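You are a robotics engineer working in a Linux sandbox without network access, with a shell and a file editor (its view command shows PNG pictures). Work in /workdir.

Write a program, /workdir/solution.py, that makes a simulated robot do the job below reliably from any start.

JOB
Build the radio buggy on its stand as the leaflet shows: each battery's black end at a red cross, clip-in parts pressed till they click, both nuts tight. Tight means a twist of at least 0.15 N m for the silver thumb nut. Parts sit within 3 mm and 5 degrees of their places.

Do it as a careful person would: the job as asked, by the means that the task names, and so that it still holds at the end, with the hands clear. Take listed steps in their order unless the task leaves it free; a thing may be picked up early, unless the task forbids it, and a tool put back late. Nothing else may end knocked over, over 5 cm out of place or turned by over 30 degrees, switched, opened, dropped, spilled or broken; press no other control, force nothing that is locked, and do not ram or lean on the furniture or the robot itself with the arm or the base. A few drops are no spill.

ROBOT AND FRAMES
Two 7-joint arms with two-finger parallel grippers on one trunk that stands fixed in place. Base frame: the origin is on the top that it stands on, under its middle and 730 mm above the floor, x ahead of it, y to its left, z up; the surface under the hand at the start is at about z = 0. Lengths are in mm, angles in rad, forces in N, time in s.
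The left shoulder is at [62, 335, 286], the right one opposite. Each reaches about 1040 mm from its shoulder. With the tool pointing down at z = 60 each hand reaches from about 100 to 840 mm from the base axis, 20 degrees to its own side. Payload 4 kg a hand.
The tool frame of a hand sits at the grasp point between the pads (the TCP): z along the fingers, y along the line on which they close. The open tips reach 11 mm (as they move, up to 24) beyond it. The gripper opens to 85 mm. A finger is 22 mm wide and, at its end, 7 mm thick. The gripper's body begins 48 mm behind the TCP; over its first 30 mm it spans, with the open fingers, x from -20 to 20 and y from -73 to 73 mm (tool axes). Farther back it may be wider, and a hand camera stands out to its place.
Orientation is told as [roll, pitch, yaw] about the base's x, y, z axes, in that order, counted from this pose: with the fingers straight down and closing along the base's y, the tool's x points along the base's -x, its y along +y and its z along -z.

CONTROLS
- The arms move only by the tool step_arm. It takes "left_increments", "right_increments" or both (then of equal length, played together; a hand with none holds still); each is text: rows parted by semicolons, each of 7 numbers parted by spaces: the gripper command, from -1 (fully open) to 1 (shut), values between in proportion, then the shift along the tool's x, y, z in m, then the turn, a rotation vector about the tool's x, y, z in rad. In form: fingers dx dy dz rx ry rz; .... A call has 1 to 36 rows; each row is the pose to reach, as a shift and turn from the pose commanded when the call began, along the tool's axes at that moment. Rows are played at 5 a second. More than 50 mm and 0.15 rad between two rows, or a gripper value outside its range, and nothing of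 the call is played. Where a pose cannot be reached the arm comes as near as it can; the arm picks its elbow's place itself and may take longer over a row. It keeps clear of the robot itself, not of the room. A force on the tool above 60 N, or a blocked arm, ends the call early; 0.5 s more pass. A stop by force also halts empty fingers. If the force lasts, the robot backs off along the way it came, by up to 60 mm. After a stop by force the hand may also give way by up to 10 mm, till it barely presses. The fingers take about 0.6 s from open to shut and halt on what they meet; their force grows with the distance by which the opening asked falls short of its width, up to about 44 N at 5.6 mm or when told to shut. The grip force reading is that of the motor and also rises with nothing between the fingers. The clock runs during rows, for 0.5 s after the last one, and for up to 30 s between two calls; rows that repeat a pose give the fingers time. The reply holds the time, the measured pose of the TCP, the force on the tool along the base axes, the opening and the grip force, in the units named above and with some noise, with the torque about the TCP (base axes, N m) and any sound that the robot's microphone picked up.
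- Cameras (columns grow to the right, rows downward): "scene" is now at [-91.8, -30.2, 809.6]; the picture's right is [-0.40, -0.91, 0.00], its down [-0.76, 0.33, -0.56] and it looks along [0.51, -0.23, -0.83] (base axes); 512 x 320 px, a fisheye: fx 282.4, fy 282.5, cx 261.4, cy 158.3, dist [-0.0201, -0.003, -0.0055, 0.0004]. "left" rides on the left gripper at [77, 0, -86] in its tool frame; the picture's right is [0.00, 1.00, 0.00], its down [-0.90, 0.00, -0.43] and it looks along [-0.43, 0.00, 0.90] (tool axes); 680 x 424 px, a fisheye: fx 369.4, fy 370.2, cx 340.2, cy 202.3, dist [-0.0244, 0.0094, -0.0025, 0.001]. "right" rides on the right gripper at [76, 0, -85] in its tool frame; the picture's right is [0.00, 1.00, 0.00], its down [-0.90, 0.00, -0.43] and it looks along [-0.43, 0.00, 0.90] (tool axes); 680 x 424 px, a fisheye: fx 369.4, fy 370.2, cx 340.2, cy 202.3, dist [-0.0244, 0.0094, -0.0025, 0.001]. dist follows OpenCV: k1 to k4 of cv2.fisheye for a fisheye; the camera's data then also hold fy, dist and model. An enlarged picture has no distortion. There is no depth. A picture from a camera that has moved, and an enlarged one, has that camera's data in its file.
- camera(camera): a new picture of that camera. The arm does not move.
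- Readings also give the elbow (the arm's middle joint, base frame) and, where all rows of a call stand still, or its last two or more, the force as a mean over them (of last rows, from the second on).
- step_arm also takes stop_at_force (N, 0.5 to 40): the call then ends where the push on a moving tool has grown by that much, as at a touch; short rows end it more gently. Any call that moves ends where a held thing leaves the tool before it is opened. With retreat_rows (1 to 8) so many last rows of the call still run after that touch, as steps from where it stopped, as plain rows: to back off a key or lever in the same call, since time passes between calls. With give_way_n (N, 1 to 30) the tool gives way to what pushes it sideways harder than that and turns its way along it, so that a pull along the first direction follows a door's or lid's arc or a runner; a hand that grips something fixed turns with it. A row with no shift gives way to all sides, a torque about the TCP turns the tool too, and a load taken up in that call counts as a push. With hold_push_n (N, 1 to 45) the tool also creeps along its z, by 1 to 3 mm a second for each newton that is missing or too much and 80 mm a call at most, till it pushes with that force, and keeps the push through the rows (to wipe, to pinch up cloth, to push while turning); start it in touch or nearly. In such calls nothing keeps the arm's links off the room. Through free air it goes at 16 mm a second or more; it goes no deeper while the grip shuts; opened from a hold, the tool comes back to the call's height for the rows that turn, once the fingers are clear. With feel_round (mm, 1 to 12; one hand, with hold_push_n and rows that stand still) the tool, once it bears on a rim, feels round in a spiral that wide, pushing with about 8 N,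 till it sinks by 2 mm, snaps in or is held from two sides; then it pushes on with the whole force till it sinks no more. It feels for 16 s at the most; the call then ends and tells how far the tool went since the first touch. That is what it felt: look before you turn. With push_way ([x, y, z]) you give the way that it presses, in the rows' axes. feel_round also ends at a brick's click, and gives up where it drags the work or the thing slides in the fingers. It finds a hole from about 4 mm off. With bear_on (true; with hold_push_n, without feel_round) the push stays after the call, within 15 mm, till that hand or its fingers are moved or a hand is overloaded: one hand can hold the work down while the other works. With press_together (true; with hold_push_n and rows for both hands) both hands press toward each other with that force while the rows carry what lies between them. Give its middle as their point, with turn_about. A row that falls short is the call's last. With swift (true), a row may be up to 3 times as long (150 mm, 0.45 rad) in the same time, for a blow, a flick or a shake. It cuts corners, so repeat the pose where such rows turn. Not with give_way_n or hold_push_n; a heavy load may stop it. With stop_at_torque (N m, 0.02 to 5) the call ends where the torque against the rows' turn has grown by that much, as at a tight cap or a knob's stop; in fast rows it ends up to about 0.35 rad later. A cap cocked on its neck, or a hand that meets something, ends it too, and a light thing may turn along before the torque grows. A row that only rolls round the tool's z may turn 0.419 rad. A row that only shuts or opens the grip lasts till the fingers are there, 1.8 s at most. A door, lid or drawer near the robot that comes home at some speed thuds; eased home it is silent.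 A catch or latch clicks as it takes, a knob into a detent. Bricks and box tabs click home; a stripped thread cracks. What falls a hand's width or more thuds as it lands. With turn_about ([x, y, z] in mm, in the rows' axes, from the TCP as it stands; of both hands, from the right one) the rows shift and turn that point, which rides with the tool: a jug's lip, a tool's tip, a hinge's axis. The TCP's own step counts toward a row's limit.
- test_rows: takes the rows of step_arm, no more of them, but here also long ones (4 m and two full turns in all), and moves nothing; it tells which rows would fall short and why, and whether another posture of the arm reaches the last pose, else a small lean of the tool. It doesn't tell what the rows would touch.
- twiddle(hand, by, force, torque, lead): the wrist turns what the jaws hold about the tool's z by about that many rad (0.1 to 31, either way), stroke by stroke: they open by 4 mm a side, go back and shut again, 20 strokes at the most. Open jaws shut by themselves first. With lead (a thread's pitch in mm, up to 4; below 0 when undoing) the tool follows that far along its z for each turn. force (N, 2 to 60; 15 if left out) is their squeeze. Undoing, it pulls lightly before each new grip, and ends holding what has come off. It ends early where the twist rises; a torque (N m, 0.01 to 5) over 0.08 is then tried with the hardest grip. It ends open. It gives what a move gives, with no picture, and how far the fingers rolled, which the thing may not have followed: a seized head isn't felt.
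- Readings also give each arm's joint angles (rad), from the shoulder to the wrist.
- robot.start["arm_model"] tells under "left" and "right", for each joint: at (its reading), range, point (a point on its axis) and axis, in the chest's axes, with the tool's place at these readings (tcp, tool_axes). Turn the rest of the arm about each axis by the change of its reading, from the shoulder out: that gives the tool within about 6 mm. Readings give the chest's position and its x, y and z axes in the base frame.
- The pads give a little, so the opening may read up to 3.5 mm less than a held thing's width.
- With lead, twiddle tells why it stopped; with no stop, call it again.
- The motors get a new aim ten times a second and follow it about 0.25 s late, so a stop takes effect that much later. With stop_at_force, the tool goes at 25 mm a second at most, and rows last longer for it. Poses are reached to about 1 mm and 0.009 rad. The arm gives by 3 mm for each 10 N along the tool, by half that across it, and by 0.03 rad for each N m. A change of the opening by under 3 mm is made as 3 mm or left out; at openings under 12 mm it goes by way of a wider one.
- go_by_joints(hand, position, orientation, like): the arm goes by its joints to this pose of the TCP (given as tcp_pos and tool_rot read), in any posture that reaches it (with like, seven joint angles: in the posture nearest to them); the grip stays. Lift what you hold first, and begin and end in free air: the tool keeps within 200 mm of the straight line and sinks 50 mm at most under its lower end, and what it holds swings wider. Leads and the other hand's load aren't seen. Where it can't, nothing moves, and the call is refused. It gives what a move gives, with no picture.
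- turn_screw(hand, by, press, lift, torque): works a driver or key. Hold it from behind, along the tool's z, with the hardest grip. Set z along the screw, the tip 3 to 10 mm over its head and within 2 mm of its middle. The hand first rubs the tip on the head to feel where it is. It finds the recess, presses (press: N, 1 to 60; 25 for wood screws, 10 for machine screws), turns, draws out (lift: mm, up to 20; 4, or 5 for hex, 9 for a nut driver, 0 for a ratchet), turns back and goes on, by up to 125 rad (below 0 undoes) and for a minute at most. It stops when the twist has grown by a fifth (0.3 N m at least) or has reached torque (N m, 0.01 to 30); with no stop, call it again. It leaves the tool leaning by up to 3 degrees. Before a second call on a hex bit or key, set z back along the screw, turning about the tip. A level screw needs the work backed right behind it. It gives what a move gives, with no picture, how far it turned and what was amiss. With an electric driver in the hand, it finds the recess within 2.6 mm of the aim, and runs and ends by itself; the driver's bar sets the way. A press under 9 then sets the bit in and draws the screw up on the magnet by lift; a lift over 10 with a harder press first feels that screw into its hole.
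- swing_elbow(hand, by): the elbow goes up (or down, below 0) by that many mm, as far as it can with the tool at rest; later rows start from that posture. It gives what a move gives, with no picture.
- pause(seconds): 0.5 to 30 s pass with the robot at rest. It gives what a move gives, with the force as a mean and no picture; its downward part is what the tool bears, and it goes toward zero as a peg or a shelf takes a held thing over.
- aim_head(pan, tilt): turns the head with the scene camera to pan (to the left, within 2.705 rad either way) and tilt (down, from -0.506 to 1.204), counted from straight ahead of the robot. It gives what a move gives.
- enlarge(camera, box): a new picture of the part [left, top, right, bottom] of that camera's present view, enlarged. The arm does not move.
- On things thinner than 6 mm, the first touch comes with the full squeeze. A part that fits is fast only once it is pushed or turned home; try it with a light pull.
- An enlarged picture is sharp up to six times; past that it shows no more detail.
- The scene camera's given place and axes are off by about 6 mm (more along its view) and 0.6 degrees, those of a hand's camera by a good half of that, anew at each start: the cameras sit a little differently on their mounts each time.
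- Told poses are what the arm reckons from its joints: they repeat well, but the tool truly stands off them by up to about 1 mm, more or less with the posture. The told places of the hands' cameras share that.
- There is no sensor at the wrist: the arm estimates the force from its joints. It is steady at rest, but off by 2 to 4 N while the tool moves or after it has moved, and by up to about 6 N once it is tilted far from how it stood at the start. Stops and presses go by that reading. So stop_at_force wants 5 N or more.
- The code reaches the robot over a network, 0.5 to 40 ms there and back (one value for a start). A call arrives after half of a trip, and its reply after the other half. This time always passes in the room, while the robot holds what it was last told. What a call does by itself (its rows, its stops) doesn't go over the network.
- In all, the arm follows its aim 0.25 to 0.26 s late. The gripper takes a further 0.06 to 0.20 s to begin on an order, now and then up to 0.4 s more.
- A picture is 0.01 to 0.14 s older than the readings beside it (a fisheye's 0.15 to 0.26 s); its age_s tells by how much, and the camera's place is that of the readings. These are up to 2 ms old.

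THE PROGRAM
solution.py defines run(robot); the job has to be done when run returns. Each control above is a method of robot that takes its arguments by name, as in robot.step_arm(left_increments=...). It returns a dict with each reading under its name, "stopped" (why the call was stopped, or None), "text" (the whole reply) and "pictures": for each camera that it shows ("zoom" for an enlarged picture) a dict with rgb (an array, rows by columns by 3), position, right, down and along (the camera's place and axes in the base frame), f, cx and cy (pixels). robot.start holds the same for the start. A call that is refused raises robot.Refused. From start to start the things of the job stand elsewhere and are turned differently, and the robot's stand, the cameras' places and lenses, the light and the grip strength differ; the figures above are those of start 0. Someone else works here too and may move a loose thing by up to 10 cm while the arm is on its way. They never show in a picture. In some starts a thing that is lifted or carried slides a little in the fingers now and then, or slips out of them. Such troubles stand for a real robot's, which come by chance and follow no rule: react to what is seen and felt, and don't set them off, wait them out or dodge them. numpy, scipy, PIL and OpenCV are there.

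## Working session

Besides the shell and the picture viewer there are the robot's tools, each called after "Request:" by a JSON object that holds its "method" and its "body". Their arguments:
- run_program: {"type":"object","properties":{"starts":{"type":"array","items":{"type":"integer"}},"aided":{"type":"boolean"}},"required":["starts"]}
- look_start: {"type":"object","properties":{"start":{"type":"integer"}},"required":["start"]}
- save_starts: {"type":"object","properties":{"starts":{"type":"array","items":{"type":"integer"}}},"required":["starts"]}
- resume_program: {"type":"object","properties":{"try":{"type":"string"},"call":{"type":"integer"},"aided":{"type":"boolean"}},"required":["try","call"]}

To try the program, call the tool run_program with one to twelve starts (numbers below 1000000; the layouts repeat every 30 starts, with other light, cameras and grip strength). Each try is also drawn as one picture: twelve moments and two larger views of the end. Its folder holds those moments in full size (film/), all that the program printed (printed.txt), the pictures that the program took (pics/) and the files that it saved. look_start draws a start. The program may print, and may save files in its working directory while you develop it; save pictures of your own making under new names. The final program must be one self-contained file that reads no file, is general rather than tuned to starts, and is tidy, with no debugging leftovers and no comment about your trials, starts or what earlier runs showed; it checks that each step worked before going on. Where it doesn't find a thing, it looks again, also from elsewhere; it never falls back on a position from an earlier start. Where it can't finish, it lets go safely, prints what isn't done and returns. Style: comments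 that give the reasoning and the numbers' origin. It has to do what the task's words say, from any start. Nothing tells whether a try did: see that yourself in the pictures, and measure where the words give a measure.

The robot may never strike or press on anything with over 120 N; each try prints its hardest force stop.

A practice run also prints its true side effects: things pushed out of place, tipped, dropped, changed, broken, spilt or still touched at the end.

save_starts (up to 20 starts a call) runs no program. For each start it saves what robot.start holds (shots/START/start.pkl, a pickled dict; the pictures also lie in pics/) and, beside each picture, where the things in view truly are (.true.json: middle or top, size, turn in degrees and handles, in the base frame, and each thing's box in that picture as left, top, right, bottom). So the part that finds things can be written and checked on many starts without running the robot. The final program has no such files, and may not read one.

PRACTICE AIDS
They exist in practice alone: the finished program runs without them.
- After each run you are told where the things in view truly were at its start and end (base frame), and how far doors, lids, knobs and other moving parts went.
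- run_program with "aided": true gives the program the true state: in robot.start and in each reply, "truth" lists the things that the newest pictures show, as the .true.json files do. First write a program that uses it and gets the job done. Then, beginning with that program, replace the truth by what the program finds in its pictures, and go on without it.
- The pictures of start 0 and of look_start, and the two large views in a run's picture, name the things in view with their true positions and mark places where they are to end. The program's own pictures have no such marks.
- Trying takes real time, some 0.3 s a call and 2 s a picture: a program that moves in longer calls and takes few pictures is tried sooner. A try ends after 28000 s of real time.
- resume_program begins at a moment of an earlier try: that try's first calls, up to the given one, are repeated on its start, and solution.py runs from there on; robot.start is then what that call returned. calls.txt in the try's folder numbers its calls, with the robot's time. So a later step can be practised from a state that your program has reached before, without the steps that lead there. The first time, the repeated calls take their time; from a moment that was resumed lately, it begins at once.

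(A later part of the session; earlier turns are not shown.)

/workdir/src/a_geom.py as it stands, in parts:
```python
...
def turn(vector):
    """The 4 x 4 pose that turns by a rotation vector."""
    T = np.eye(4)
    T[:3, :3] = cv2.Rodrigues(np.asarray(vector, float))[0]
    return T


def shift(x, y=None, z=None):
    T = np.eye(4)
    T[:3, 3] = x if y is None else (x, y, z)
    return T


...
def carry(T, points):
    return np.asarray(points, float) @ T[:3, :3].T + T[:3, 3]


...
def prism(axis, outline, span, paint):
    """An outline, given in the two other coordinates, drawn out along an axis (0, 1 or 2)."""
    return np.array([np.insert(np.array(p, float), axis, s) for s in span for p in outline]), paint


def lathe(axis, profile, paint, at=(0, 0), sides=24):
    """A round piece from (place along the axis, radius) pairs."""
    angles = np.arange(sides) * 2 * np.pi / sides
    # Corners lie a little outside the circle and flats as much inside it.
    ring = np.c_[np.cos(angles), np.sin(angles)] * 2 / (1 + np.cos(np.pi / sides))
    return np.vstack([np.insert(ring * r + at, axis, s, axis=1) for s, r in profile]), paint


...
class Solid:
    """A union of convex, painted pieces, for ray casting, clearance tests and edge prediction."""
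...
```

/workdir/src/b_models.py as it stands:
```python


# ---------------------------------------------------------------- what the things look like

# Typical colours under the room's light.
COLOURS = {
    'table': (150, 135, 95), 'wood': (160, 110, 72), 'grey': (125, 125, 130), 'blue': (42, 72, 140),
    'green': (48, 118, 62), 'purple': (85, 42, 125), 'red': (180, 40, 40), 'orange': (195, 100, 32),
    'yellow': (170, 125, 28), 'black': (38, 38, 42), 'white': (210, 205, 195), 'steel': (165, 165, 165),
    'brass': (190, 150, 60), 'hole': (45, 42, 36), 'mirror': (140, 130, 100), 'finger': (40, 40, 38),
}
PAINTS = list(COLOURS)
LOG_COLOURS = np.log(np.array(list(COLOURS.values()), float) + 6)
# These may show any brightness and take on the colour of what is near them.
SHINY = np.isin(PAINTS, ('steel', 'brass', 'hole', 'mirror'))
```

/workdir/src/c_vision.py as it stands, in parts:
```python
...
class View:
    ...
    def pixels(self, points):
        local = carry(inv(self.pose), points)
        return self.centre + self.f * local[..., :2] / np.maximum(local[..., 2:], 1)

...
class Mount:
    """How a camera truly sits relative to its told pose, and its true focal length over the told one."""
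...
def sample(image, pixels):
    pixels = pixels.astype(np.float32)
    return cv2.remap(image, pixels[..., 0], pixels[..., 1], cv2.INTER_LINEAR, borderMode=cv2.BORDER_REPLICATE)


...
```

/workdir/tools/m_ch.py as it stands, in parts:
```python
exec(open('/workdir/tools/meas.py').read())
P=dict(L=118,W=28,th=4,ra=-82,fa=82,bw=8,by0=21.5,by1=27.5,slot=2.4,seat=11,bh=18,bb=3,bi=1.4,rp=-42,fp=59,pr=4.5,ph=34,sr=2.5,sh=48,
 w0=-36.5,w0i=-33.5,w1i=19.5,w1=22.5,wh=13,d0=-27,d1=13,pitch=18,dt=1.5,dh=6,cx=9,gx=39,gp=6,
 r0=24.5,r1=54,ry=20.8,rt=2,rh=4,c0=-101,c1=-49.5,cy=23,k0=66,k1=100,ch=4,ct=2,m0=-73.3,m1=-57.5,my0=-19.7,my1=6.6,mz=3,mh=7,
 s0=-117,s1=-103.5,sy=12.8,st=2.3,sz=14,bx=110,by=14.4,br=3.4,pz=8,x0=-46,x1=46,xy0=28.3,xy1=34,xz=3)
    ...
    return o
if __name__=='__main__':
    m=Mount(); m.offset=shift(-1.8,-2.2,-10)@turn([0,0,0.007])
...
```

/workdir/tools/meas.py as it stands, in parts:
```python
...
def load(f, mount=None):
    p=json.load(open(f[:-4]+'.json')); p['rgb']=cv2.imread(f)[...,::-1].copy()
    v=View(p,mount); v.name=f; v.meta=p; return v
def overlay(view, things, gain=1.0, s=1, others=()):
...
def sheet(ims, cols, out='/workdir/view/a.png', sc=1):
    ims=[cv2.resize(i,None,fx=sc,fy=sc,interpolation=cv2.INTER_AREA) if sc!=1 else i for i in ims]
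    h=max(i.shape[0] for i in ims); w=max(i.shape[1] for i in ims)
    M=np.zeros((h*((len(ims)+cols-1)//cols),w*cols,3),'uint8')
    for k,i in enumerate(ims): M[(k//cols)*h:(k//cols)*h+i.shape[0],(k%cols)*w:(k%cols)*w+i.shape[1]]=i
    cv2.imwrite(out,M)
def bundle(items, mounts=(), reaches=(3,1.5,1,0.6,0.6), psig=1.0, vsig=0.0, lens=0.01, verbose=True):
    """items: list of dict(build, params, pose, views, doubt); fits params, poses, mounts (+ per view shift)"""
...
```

View /workdir/view/a.png

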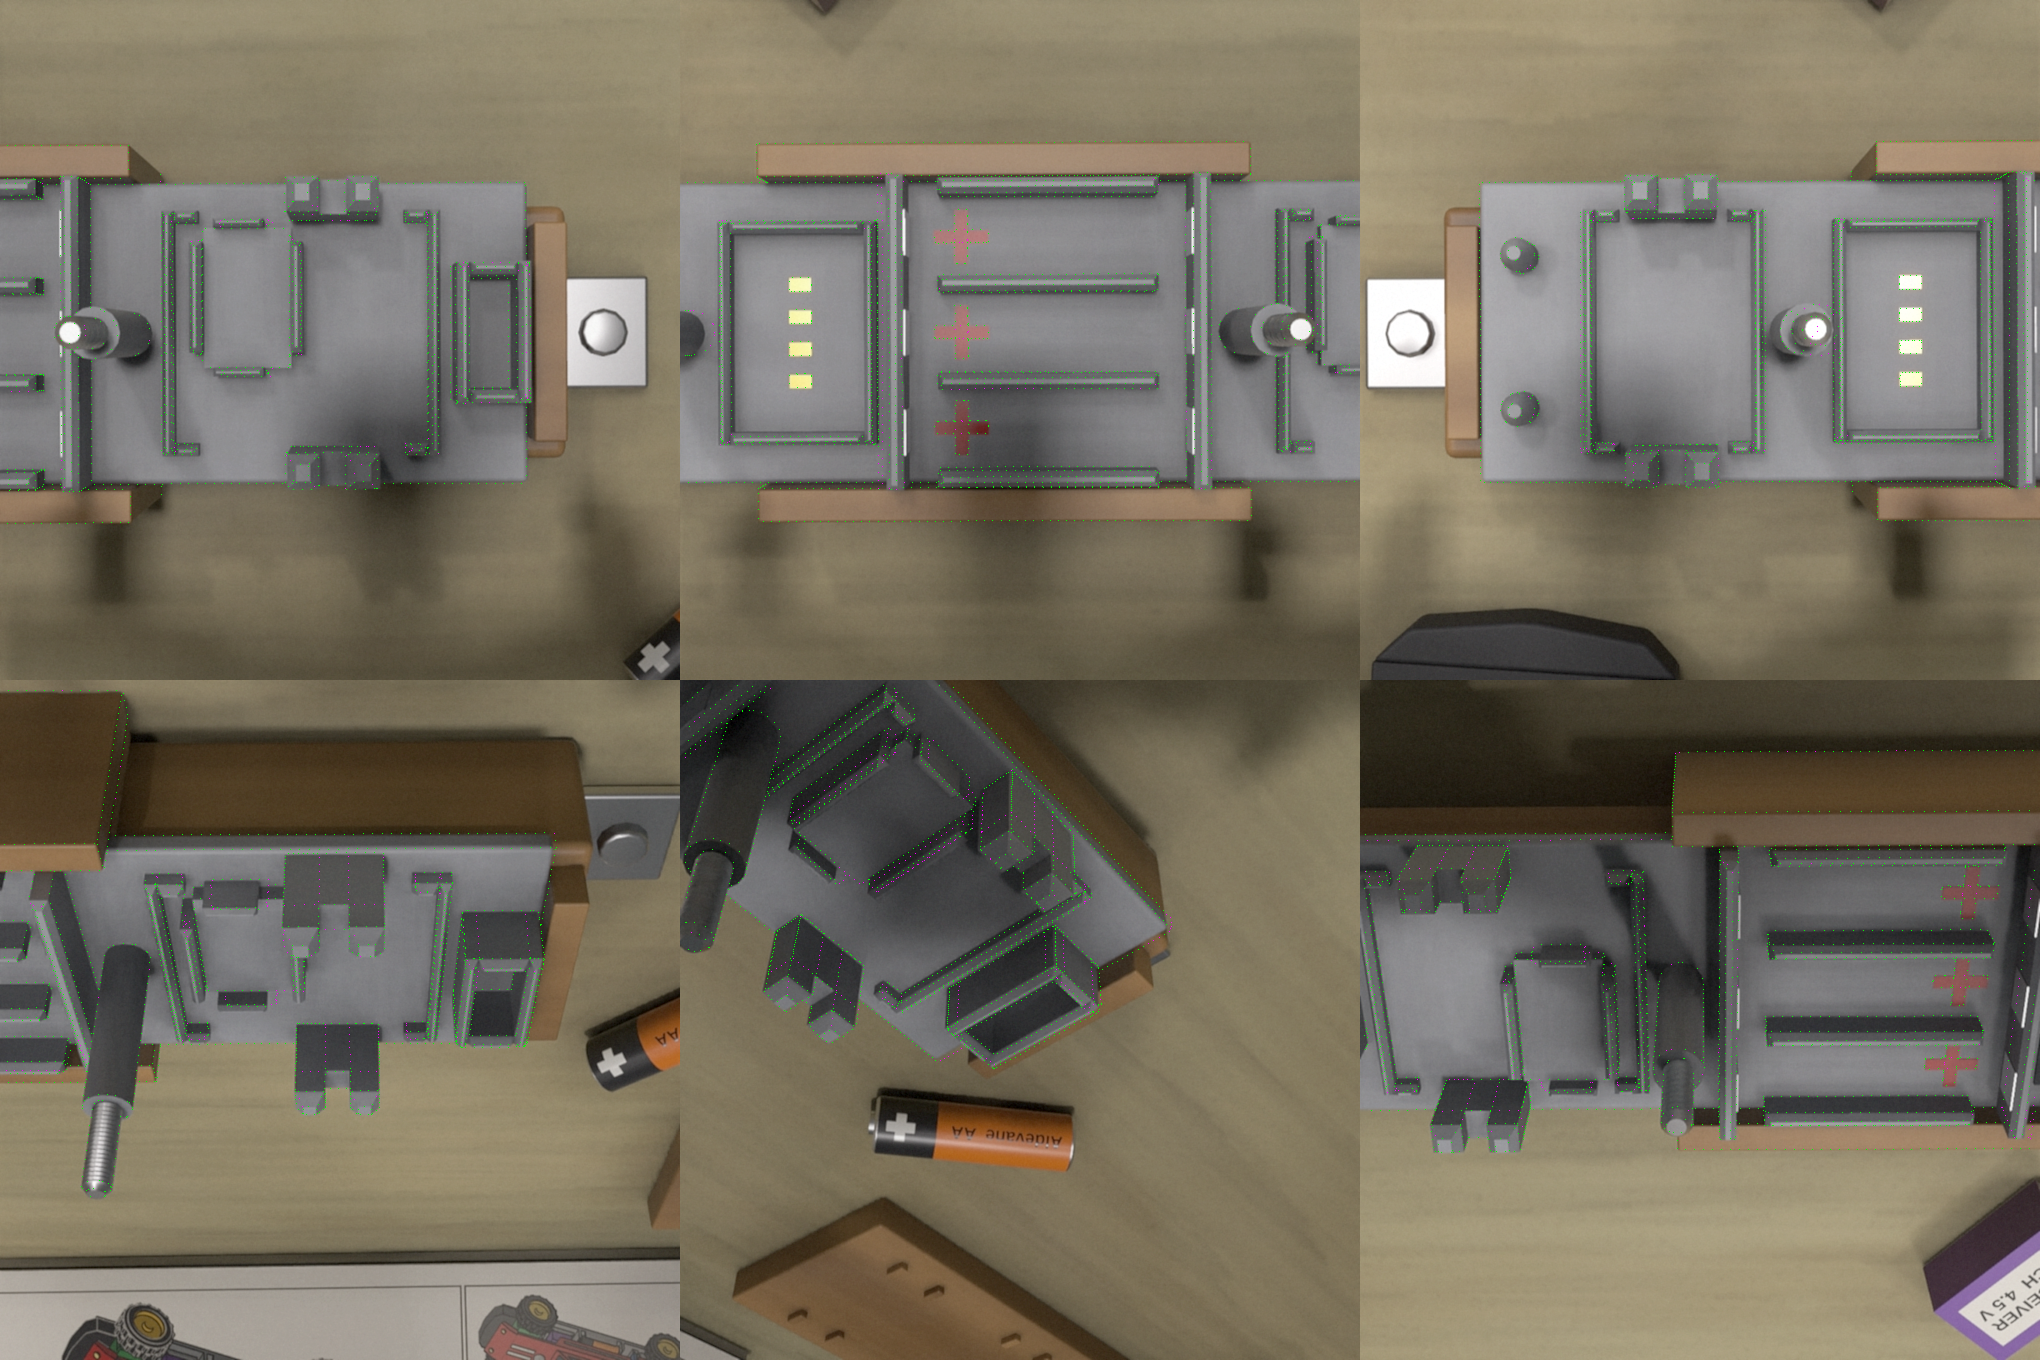

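```bash
cd /workdir; cat > tools/m2.py <<'E'
__name__='x'
exec(open('/workdir/tools/m_ch.py').read())
P.update(L=118,W=28,th=4,by0=21,by1=27,seat=11,bb=2.5,bi=1.5,rp=-44,fp=58,pr=4,ph=32,sr=2.4,w0=-36.8,w0i=-33.8,w1i=19.1,w1=22.2,wh=12,d0=-28,d1=12,pitch=17.75,dh=7.4,cx=8,gx=38,r0=23.5,r1=52.5,ry=20.5,rt=2,rh=4.3,c0=-101.5,c1=-50.4,cy=22.3,k0=65,k1=99,ch=3.6,m0=-74,m1=-58,my0=-19.3,my1=6.3,mh=6,s1=-104,sy=12.5,sz=12,by=14,br=3,pz=8.5,x0=-45,x1=45,xz=5)
m=Mount(); m.offset=shift(4.4,2,-10)@turn(np.radians([.28,-.38,.16]))
V=[load(f,m) for f in sorted(glob.glob('runs/005_start0/ch??.png'))]
it=dict(build=build,params=P,pose=shift(308.8,-149.8,32)@turn(-Z*np.pi/2),views=V,doubt=[1,1,1,3e-3,3e-3,.01])
bundle([it],[m],reaches=(2,1.5,1,1,0.6,0.6,0.6,0.5,0.5),vsig=0.3,lens=0.002)
e=overlay(V[3],[it['thing']],s=2)[300:1000,200:1300]; f=overlay(V[2],[it['thing']],s=2)[300:1000,200:1300]
sheet([e,f],2)
E
python3 tools/m2.py
cat > tools/o2.py <<'E'
exec(open('/workdir/tools/meas.py').read())
def ortho(v,T,ax,lvl,xr,yr,s=8,gain=1.0,grid=5):
    """plane of the part's frame normal to axis ax at level lvl"""
    a,b=np.meshgrid(np.arange(xr[0],xr[1],1/s),np.arange(yr[1],yr[0],-1/s))
    Q=np.insert(np.stack([a,b],-1),ax,lvl,axis=2)
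    im=sample(v.rgb[...,::-1].copy(),v.pixels(carry(T,Q)))
    im=np.clip(255*(im/255.*gain)**0.7,0,255).astype('uint8'); ov=im.copy()
    for g in range(int(np.ceil(xr[0]/grid))*grid,int(xr[1]),grid):
        u=int(round((g-xr[0])*s)); cv2.line(ov,(u,0),(u,im.shape[0]),(0,255,255) if g%(2*grid)==0 else (255,255,0),1)
    for g in range(int(np.ceil(yr[0]/grid))*grid,int(yr[1]),grid):
        u=int(round((yr[1]-g)*s)); cv2.line(ov,(0,u),(im.shape[1],u),(0,255,255) if g%(2*grid)==0 else (255,255,0),1)
    im=cv2.addWeighted(im,0.78,ov,0.22,0)
    for g in range(int(np.ceil(xr[0]/grid/2))*grid*2,int(xr[1]),grid*2): cv2.putText(im,str(g),(int((g-xr[0])*s)+2,12),0,0.4,(0,255,255))
    for g in range(int(np.ceil(yr[0]/grid/2))*grid*2,int(yr[1]),grid*2): cv2.putText(im,str(g),(2,int((yr[1]-g)*s)-2),0,0.4,(0,255,255))
    return im
mR=Mount(); mR.offset=shift(4.4,2,-10)@turn(np.radians([.28,-.38,.16])); mL=Mount()
def L(n): 
    f='runs/006_start0/%s.png'%n
    return load(f, mL if json.load(open(f[:-4]+'.json'))['arm']=='left' else mR)
def at(x,y,z,yaw): return shift(x,y,z)@turn(Z*np.radians(yaw))
if __name__=='__main__':
    B=at(208,-493,0,37)
    a=ortho(L('body2'),B,2,13,(-120,120),(-35,35)); b=ortho(L('body3'),B,1,-28,(-120,120),(-5,45)); c=ortho(L('body0'),B,2,33,(-120,120),(-35,35))
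    W=at(509,-514,0,87)
    d=[ortho(L('wing1'),W,1,44,(-40,45),(-5,45),gain=1.6),ortho(L('wing1'),W,1,10,(-40,45),(-5,45),gain=1.6),ortho(L('aerial0'),at(450,-445,0,-90),1,0,(-15,15),(5,105),s=4)]
    d[2]=cv2.copyMakeBorder(d[2],0,0,0,1920-680*2-120,0)
    cv2.imwrite('view/b.png',np.vstack([a,b,c,np.hstack(d)]))
E
python3 tools/o2.py
```

```text
mount [  3.9    1.16 -10.49] [ 0.   -0.23  0.12] 1.0003
support [0.87 0.89 0.84 0.84 0.85 0.85 0.88 0.8  0.86 0.77 0.8  0.82 0.79 0.87 0.81 0.84]
view shifts [[ 0.02 -0.03  0.26 -0.24 -0.38 -0.25 -0.17 -0.31  0.11 -0.08 -0.01 -0.04  0.   -0.01  0.3   0.    0.47  0.33]
 [-0.37 -0.47 -0.19  0.02 -0.31 -0.07  0.23  0.09  1.17  0.04  0.13 -0.31  0.    0.16 -0.05  0.    0.11 -0.15]
 [-0.32  0.29 -0.02  0.06  0.42  0.55 -0.31  0.19  0.85 -0.82 -0.21 -0.04  0.   -0.12 -0.    0.   -0.18 -0.4 ]]
pose [ 309.08 -149.89   32.61] [ -0.09  -0.17 -89.95]
L=117.94, W=27.98, th=3.63, ra=-81.91, fa=81.96, bw=7.97, by0=21.06, by1=27.08, slot=2.40, seat=10.98, bh=18.14, bb=2.55, bi=1.52, rp=-43.79, fp=57.97, pr=4.15, ph=32.00, sr=2.42, sh=47.85, w0=-36.73, w0i=-33.61, w1i=19.34, w1=22.32, wh=12.08, d0=-27.90, d1=12.25, pitch=17.80, dt=1.50, dh=7.36, cx=8.22, gx=38.02, gp=5.98, r0=23.82, r1=52.35, ry=19.87, rt=1.59, rh=4.56, c0=-101.51, c1=-50.32, cy=22.56, k0=64.61, k1=99.27, ch=3.79, ct=2.13, m0=-74.07, m1=-58.11, my0=-19.30, my1=6.35, mz=3.00, mh=6.12, s0=-117.10, s1=-103.91, sy=12.53, st=2.37, sz=12.06, bx=110.05, by=14.05, br=3.05, pz=9.05, x0=-44.83, x1=44.97, xy0=28.47, xy1=34.54, xz=4.80
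```

View /workdir/view/b.png

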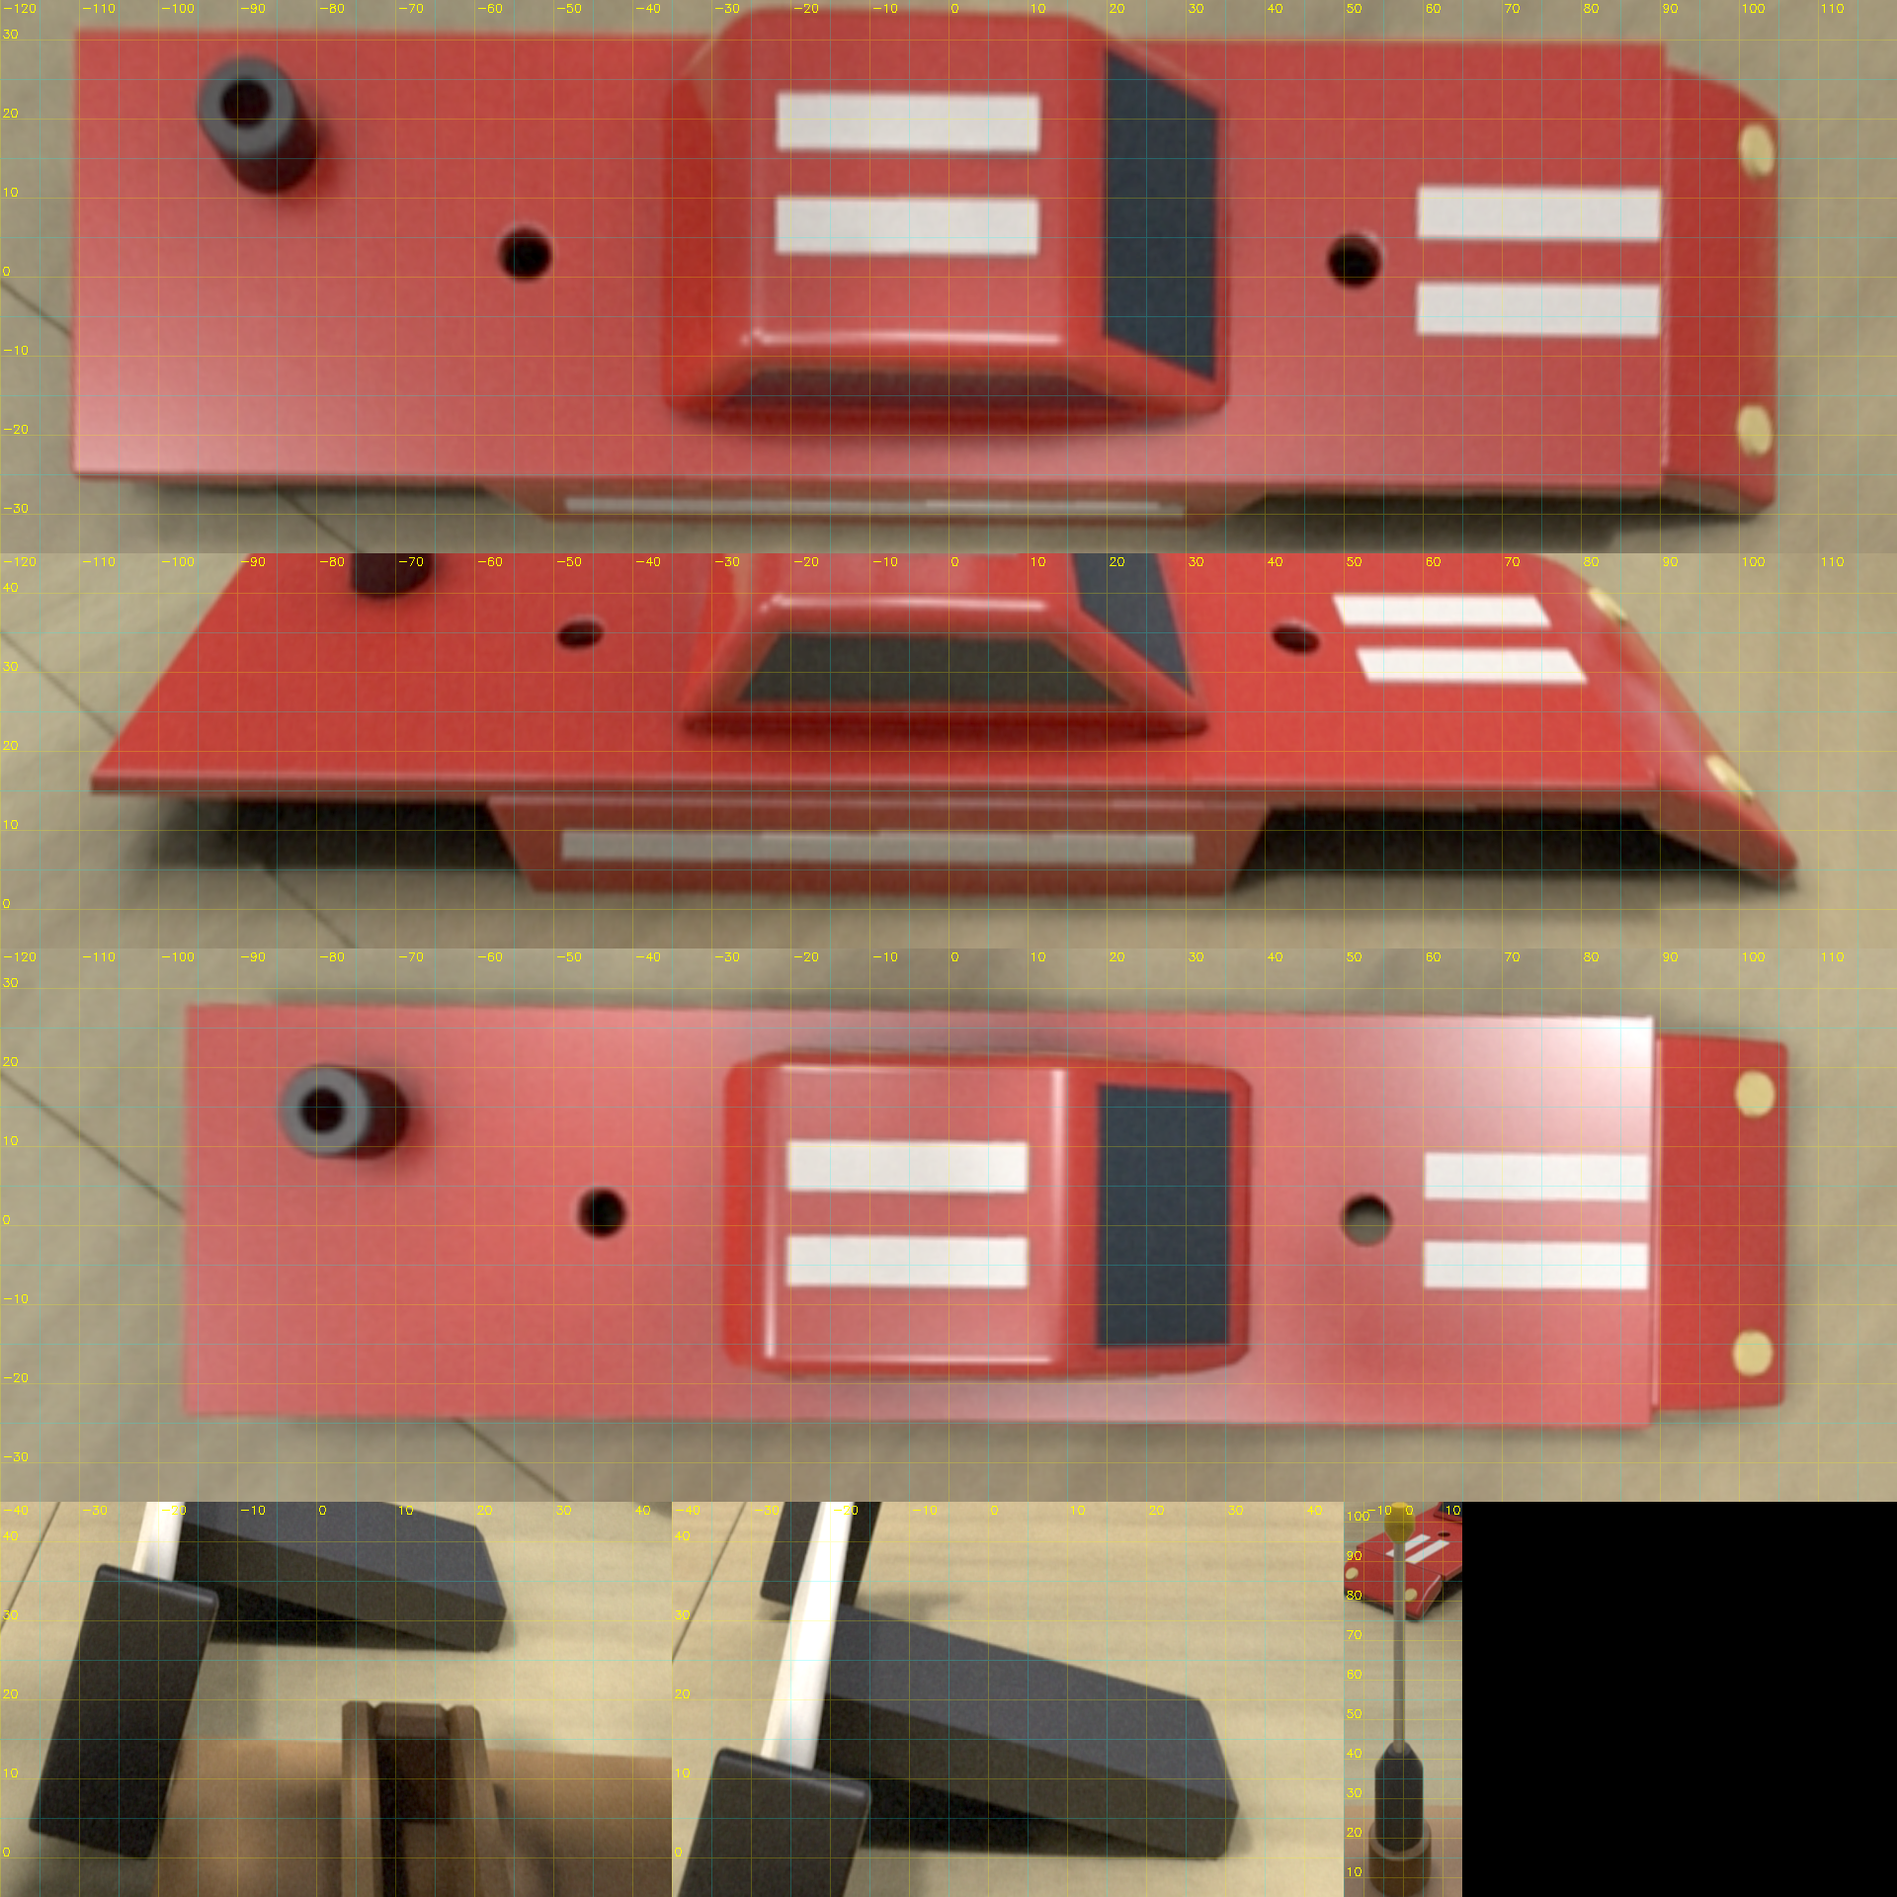

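```bash
cd /workdir; cat > tools/m_parts.py <<'E'
__name__='x'
exec(open('/workdir/tools/o2.py').read())
def G(f):
    return lambda **k: f(type('P',(),k))
def hull(pts,paint): return np.array(pts,float),paint
@G
def body(g):
    o=[box((g.x0,g.x1),(-g.w,g.w),(0,g.t),'red')]
    o.append(hull([(x,s*y,z) for s in (-1,1) for x,y,z in ((g.c0,g.cw,g.t),(g.c1,g.cw,g.t),(g.c0,g.cw,g.t+2),(g.c1,g.cw,g.t+2),(g.r0,g.rw,g.h),(g.r1,g.rw,g.h))],'red'))
    o.append(hull([(x,s*y,z) for s in (-1,1) for x,y,z in ((g.x1,g.nw,g.t),(g.x1,g.nw,0),(g.n1,g.nw,g.nz),(g.n1-1,g.nw,g.nz-2.5))],'red'))
    for s in (-1,1):
        o.append(prism(1,[(g.k0,0),(g.k1,0),(g.k1-g.ki,-g.kz),(g.k0+g.ki,-g.kz)],(s*g.w,s*(g.w-2)),'red'))
        o.append(box((g.a0,g.a1),(s*g.y0,s*g.y1),(g.t,g.t+.2),'white')); o.append(box((g.b0,g.b1),(s*g.y0,s*g.y1),(g.h,g.h+.2),'white'))
    for x in (-44,58): o.append(lathe(2,[(g.t,g.hr),(g.t+.1,g.hr)],'hole',(x,0),16))
    o.append(lathe(2,[(g.t,g.sr),(g.sz,g.sr)],'black',(g.sx,g.sy),16)); o.append(lathe(2,[(g.sz,g.sh),(g.sz+.1,g.sh)],'hole',(g.sx,g.sy),16))
    o.append(hull([(x+d,s*g.gw,z+d) for s in (-1,1) for d in (0,-1) for x,z in ((g.g0,g.gz0),(g.g1,g.gz1))],'black'))
    return o
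PB=dict(x0=-99.5,x1=96,w=27.3,t=3,c0=-27,c1=42.4,cw=21,r0=-16,r1=24,rw=19.5,h=20.5,nw=26,n1=120,nz=-9,k0=-48,k1=50,ki=5.5,kz=12,a0=65.5,a1=95.7,b0=-12,b1=20,y0=3,y1=9,hr=3.3,sr=6,sz=13,sx=-75.5,sy=14,sh=3.1,gw=17,g0=27,gz0=19,g1=41,gz1=7.5)
@G
def wing(g):
    return [box((-g.a,g.a),(-g.b,g.b),(1.5,g.z0),'black'),hull([(s*(g.a-d),t*(g.b-d),z) for s in (-1,1) for t in (-1,1) for d,z in ((1,0),(0,1.5))],'black'),
      box((-g.c+g.o,g.c+g.o),(-g.s,g.s),(g.z0,g.z1),'white')]+[box((-g.e+g.o,g.e+g.o),(s*g.s,s*g.s1),(g.e0,g.e1),'black') for s in (-1,1)]
PW=dict(a=4,b=10,z0=56,z1=59.5,c=16,s=42.5,s1=44.5,e=17,e0=51,e1=66,o=0)
@G
def aerial(g):
    return [lathe(2,[(0,2),(1,2.8),(g.z0,2.8)],'black',sides=12),lathe(2,[(g.z0,g.r),(g.z1,g.r),(g.z2,g.r2)],'black',sides=16),lathe(2,[(g.z2,g.rr),(g.z3,g.rr)],'steel',sides=16),
      lathe(2,[(g.z3-3.8,1.5),(g.z3-1.8,g.b),(g.z3+1.8,g.b),(g.z3+3.8,1.8)],'yellow',sides=16)]
PA=dict(z0=7,r=6,z1=26,z2=31,r2=2,rr=1.3,z3=87,b=3.8)
@G
def nut(g): return [lathe(2,[(0,g.r),(g.z,g.r)],'mirror'),lathe(2,[(g.z,g.R),(g.h,g.R)],'mirror'),lathe(2,[(g.h,g.hr),(g.h+.1,g.hr)],'hole',sides=16)]
PN=dict(r=6.5,z=14,R=12.7,h=28,hr=2.8)
@G
def bump(g): return [box((g.x0,g.x1),(-g.w,g.w),(0,g.h),'black'),prism(2,[(g.x1,-g.w),(g.x2,-g.w2),(g.x3,0),(g.x2,g.w2),(g.x1,g.w)],(0,g.h),'black')]+[lathe(2,[(g.h,g.r),(g.h+.1,g.r)],'hole',(0,s*g.y),16) for s in (-1,1)]
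PU=dict(x0=-8,x1=9,w=31,h=14,x2=17,w2=22,x3=20,r=3.4,y=14)
@G
def recv(g): return [box((-g.a,g.a),(-g.b,g.b),(0,g.h),'purple'),box((-g.c,g.c),(-g.d,g.d),(g.h,g.h+.2),'white')]
PR=dict(a=12,b=18,h=17,c=8,d=14)
@G
def motor(g):
    a=np.radians(np.r_[np.arange(-45,46,15),np.arange(135,226,15)]); out=np.c_[np.clip(g.r*np.sin(a)*1.06,-g.f,g.f),g.r*np.cos(a)]
    out[[0,6,7,13],1]=np.sign(out[[0,6,7,13],1])*np.sqrt(g.r**2-g.f**2); out[1:6,0]/=1.06; out[8:13,0]/=1.06
    return [prism(1,out,(-12.5,g.c),'red'),prism(1,out,(g.c,g.e),'steel'),lathe(1,[(g.e,1),(g.p0,1)],'steel',sides=8),lathe(1,[(g.p0,g.pr),(g.p1,g.pr)],'brass',sides=16)]
PM=dict(r=10,f=7.5,c=-8,e=12.5,p0=15,p1=21,pr=4.7)
def axle(g,gear):
    o=[lathe(1,[(-30,g.r),(30,g.r)],'steel',sides=16)]
    for s in (-1,1):
        o+=[lathe(1,[(s*g.h0,g.hr-1.5),(s*(g.h0+1.5),g.hr),(s*g.t0,g.hr)],'yellow',sides=16),lathe(1,[(s*g.t0,g.r0),(s*(g.t0+g.b),g.R),(s*(g.t1-g.b),g.R),(s*g.t1,g.r0)],'black',sides=32),
            lathe(1,[(s*(g.t0-.1),g.rim),(s*(g.t1+.1),g.rim)],'yellow')]
    if gear: o.append(lathe(1,[(g.g0,g.gr),(g.g1,g.gr)],'white'))
    return o
PX=dict(r=2,h0=28.5,hr=5.5,t0=38,t1=54,r0=20,b=2.5,R=23.6,rim=14)
def cover(g,paint):
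    o=[box((-g.a,g.a),(-g.b,g.b),(g.z,g.h),paint)]
    for s in (-1,1): o+=[box((-g.a,g.a),(s*g.b0,s*g.b),(g.z0,g.z),paint),box((s*g.l0,s*g.l1),(-g.lb,g.lb),(0,g.z),paint)]
    return o
@G
def bat(g): return [lathe(0,[(-25,g.r),(g.c,g.r)],'orange'),lathe(0,[(g.c,g.r),(g.e,g.r)],'black'),lathe(0,[(g.e,2.5),(g.n,2.5)],'steel',sides=12)]
@G
def rack(g):
    return [box((-g.a,g.a),(-g.b,g.b),(0,g.h),'wood')]+[box((s*g.px-3,s*g.px+3),(k*g.pp+t*g.py-1.4,k*g.pp+t*g.py+1.4),(g.h,g.ph),'wood') for s in (-1,1) for t in (-1,1) for k in (-1,0,1)]
@G
def rack2(g):
    o=[box((-g.a,g.a),(g.b0,g.b1),(0,g.h),'wood'),lathe(2,[(g.h,g.r),(g.sh,g.r)],'wood',sides=16),box((-g.wa,g.wa),(g.w0,g.w1),(g.h,g.wh),'wood')]
    return o+[lathe(2,[(g.h,1.8),(g.ph,1.8)],'steel',(0,y),8) for y in (g.p0,g.p1)]
def I(b,P,pose,views,doubt=[1,1,.3,1e-3,1e-3,.02],**k): return dict(build=b,params=dict(P),pose=pose,views=[VV.setdefault(n,None) or VV.__setitem__(n,L(n)) or VV[n] for n in views.split()],doubt=doubt,**k)
VV={}
def centred(b,P,x,y,z,yaw,R=np.eye(4)):
    s=Solid(b(**P)); T=at(x,y,z,yaw)@R@shift(-s.middle); T[2,3]-=carry(T,s.corners)[:,2].min(); return T
mR.offset=shift(3.9,1.16,-10.5)@turn(np.radians([0,-.23,.12]))
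cv,cl=G(lambda g:cover(g,'blue')),G(lambda g:cover(g,'green'))
ga,fa=G(lambda g:axle(g,1)),G(lambda g:axle(g,0))
right=[I(body,PB,at(208,-493,12,37)@shift(-10,0,0),'body0 body1 body2 body3'),
 I(wing,PW,centred(wing,PW,509,-514,12,87,turn(-Y*np.radians(75))),'wing0 wing1 wing2 wing4',[1,1,.5,.02,.02,.02]),
 I(aerial,PA,at(450,-445,12,0),'aerial0 aerial1 wing4',[1,1,.1,.01,.01,1e-4]),
 I(nut,PN,at(364,-358,0,0),'nut0 nut1 aerial0'),I(bump,PU,at(382,-263,0,176)@shift(-6,0,0),'bump1 bump2'),I(recv,PR,at(221,-185,0,48),'recv1 recv2'),
 I(rack2,dict(a=23,b0=-70,b1=140,h=10,r=7.5,sh=19,wa=12.5,w0=-47,w1=-33,wh=22,ph=20,p0=45,p1=90),at(450,-445,0,0),'aerial0 aerial1 wing4 wing0 wing1',[.5,.5,.1,1e-3,1e-3,1e-3])]
left=[I(cv,dict(a=23,b=27,z=26,h=29,b0=21,z0=18.3,l0=20,l1=23,lb=20),at(401,287,0,111),'cover0 cover1 cover2'),
 I(cl,dict(a=14,b=27,z=20,h=23,b0=21,z0=18.3,l0=11,l1=14,lb=20),at(540,205,0,-139),'clamp0 clamp1 clamp2'),
 I(motor,PM,centred(motor,PM,392,183,8,-114,turn(Y*np.pi/2)),'motor1 motor2 motor3 bat0 bat1'),
 I(ga,dict(PX,g0=8,g1=14,gr=11.6),at(190,74,24,-95),'gear2 gear3'),I(fa,PX,at(224,175,24,-74),'front1'),
 I(bat,dict(r=7.1,c=9,e=24,n=25),at(454,120,17,-178),'bat0 bat1'),I(bat,dict(r=7.1,c=9,e=24,n=25),at(449,225,7,-21),'cover0 bat0'),
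 I(rack,dict(a=30,b=75,h=10,px=20,pp=50,py=7.6,ph=13),at(435,105,0,0),'bat0 bat1',[4,4,.1,1e-3,1e-3,1e-3])]
bundle(left[:3],[mL],reaches=(8,6,4,3,2),verbose=False,lens=1e-4)
bundle(left,[mL],reaches=(6,4,3,2,1.5,1.5,1,1,.6,.6),lens=1e-4,vsig=.2)
bundle(right,[],reaches=(6,4,3,2,1.5,1.5,1,1,.6,.6),vsig=.3)
T=[i['thing'] for i in left+right]
def crop(n,w=450):
    im=overlay(VV[n],T,gain=1.3); return im[70:610,70:610]
sheet([crop(n) for n in 'body2 body3 wing0 wing1 aerial0 nut1 bump2 recv2 cover1 clamp2 motor1 gear3 gear2 bat0 aerial1 cover2'.split()],4,sc=0.9)
E
time python3 tools/m_parts.py
```

```text
mount [ 2.47 -0.12 -0.13] [ 0.21 -0.28  0.16] 1.0
support [0.97 0.98 0.98 0.99 0.98 0.98 0.57 0.48 0.57 0.34 0.49 0.76 0.62 0.78 0.99 0.87 0.9  0.97 0.93 0.91]
view shifts [[ 0.24 -0.24 -0.32 -0.14 -0.33  0.46 -0.6   0.57  0.76 -0.66  0.16  0.44 -0.42 -0.06]
 [ 0.6   0.22  1.07  0.    0.23 -0.25 -1.68 -0.87 -0.88  0.33  1.07 -0.33  0.31 -0.06]
 [-0.48 -0.03 -0.6  -0.24 -0.18 -0.14 -0.09  0.83  0.13  0.62 -0.7   1.05 -1.09  0.12]]
pose [400.7  288.98   1.17] [ -0.05  -0.06 110.62]
a=22.87, b=27.00, z=25.32, h=28.10, b0=21.22, z0=17.67, l0=20.07, l1=22.88, lb=20.25
pose [540.08 205.64   1.26] [  -0.13   -0.08 -139.52]
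a=13.99, b=26.92, z=19.14, h=21.73, b0=21.12, z0=17.49, l0=11.09, l1=14.07, lb=20.18
pose [392.5  184.4    7.45] [-152.25   89.94   92.64]
r=10.99, f=7.53, c=-8.74, e=10.35, p0=14.11, p1=20.77, pr=4.48
pose [189.56  74.48  24.1 ] [  0.26   0.   -95.44]
r=2.04, h0=27.76, hr=5.63, t0=36.87, t1=53.59, r0=20.27, b=2.74, R=24.09, rim=15.12, g0=8.92, g1=14.88, gr=12.19
pose [225.5  176.45  23.72] [ -0.02   0.   -74.13]
r=1.98, h0=28.17, hr=5.93, t0=37.99, t1=51.24, r0=20.21, b=1.80, R=23.26, rim=15.13
pose [451.94 120.65  16.92] [   0.     -0.15 -177.99]
r=6.76, c=8.54, e=22.38, n=24.57
pose [449.03 226.3    8.96] [  0.     0.05 -21.21]
r=6.57, c=8.14, e=21.79, n=24.11
pose [439.04 101.31  -0.25] [-0.   -0.22 -0.18]
a=30.52, b=75.60, h=9.61, px=20.26, pp=50.66, py=7.77, ph=12.19
support [0.87 0.9  0.81 0.82 0.93 0.94 0.73 0.81 0.84 0.86 0.72 0.73 0.94 0.96 0.97 0.96 1.   1.   0.65 0.87 0.59 0.64 0.4 ]
view shifts [[ 0.22 -0.13  0.35 -0.43 -0.72  0.79 -0.67 -0.61  2.67 -0.06 -0.52 -0.23  0.34 -0.23  0.29 -0.16]
 [ 0.15  0.05 -0.25 -0.08  0.    0.56 -0.85  1.37 -0.97 -0.82  0.65  0.07  0.02 -0.06  0.25 -0.28]
 [-0.31 -0.9  -0.01 -0.43 -0.84  0.2   0.08 -0.67  1.03  1.06 -1.13  0.25 -0.51 -0.05 -0.36 -0.3 ]]
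pose [ 199.89 -497.56   13.65] [-0.13 -0.04 36.63]
x0=-101.07, x1=98.65, w=28.20, t=1.60, c0=-26.51, c1=44.21, cw=21.27, r0=-14.20, r1=24.06, rw=20.04, h=19.81, nw=25.72, n1=118.74, nz=-11.05, k0=-49.09, k1=51.38, ki=5.61, kz=12.33, a0=67.67, a1=98.55, b0=-11.42, b1=22.41, y0=2.64, y1=9.39, hr=2.61, sr=5.60, sz=10.71, sx=-76.09, sy=13.14, sh=2.28, gw=16.45, g0=27.04, gz0=19.54, g1=39.08, gz1=5.66
pose [ 509.69 -482.58    3.9 ] [  0.21 -74.95  86.29]
a=4.54, b=10.01, z0=55.79, z1=59.70, c=15.40, s=41.88, s1=43.99, e=16.41, e0=50.21, e1=65.47, o=0.63
pose [ 448.91 -444.79   11.86] [0.08 0.07 0.  ]
z0=7.66, r=5.86, z1=24.35, z2=30.16, r2=2.57, rr=1.45, z3=87.24, b=3.94
pose [ 362.29 -357.65    1.39] [-0.08 -0.24  4.44]
r=6.54, z=15.82, R=12.96, h=27.78, hr=2.65
pose [ 386.74 -262.97    0.56] [ -0.06   0.06 176.09]
x0=-9.04, x1=9.30, w=30.82, h=13.70, x2=15.98, w2=23.56, x3=18.82, r=3.28, y=14.01
pose [ 219.58 -184.67    0.66] [ 0.11  0.1  47.6 ]
a=12.02, b=18.05, h=16.70, c=8.08, d=14.12
pose [ 449.15 -445.07   -0.03] [ 0.03 -0.04  0.07]
a=22.50, b0=-67.39, b1=138.70, h=9.68, r=7.77, sh=20.60, wa=13.02, w0=-45.73, w1=-31.63, wh=19.81, ph=19.38, p0=45.61, p1=90.72
real	0m13.752s
user	0m22.963s
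sys	0m0.492s
```

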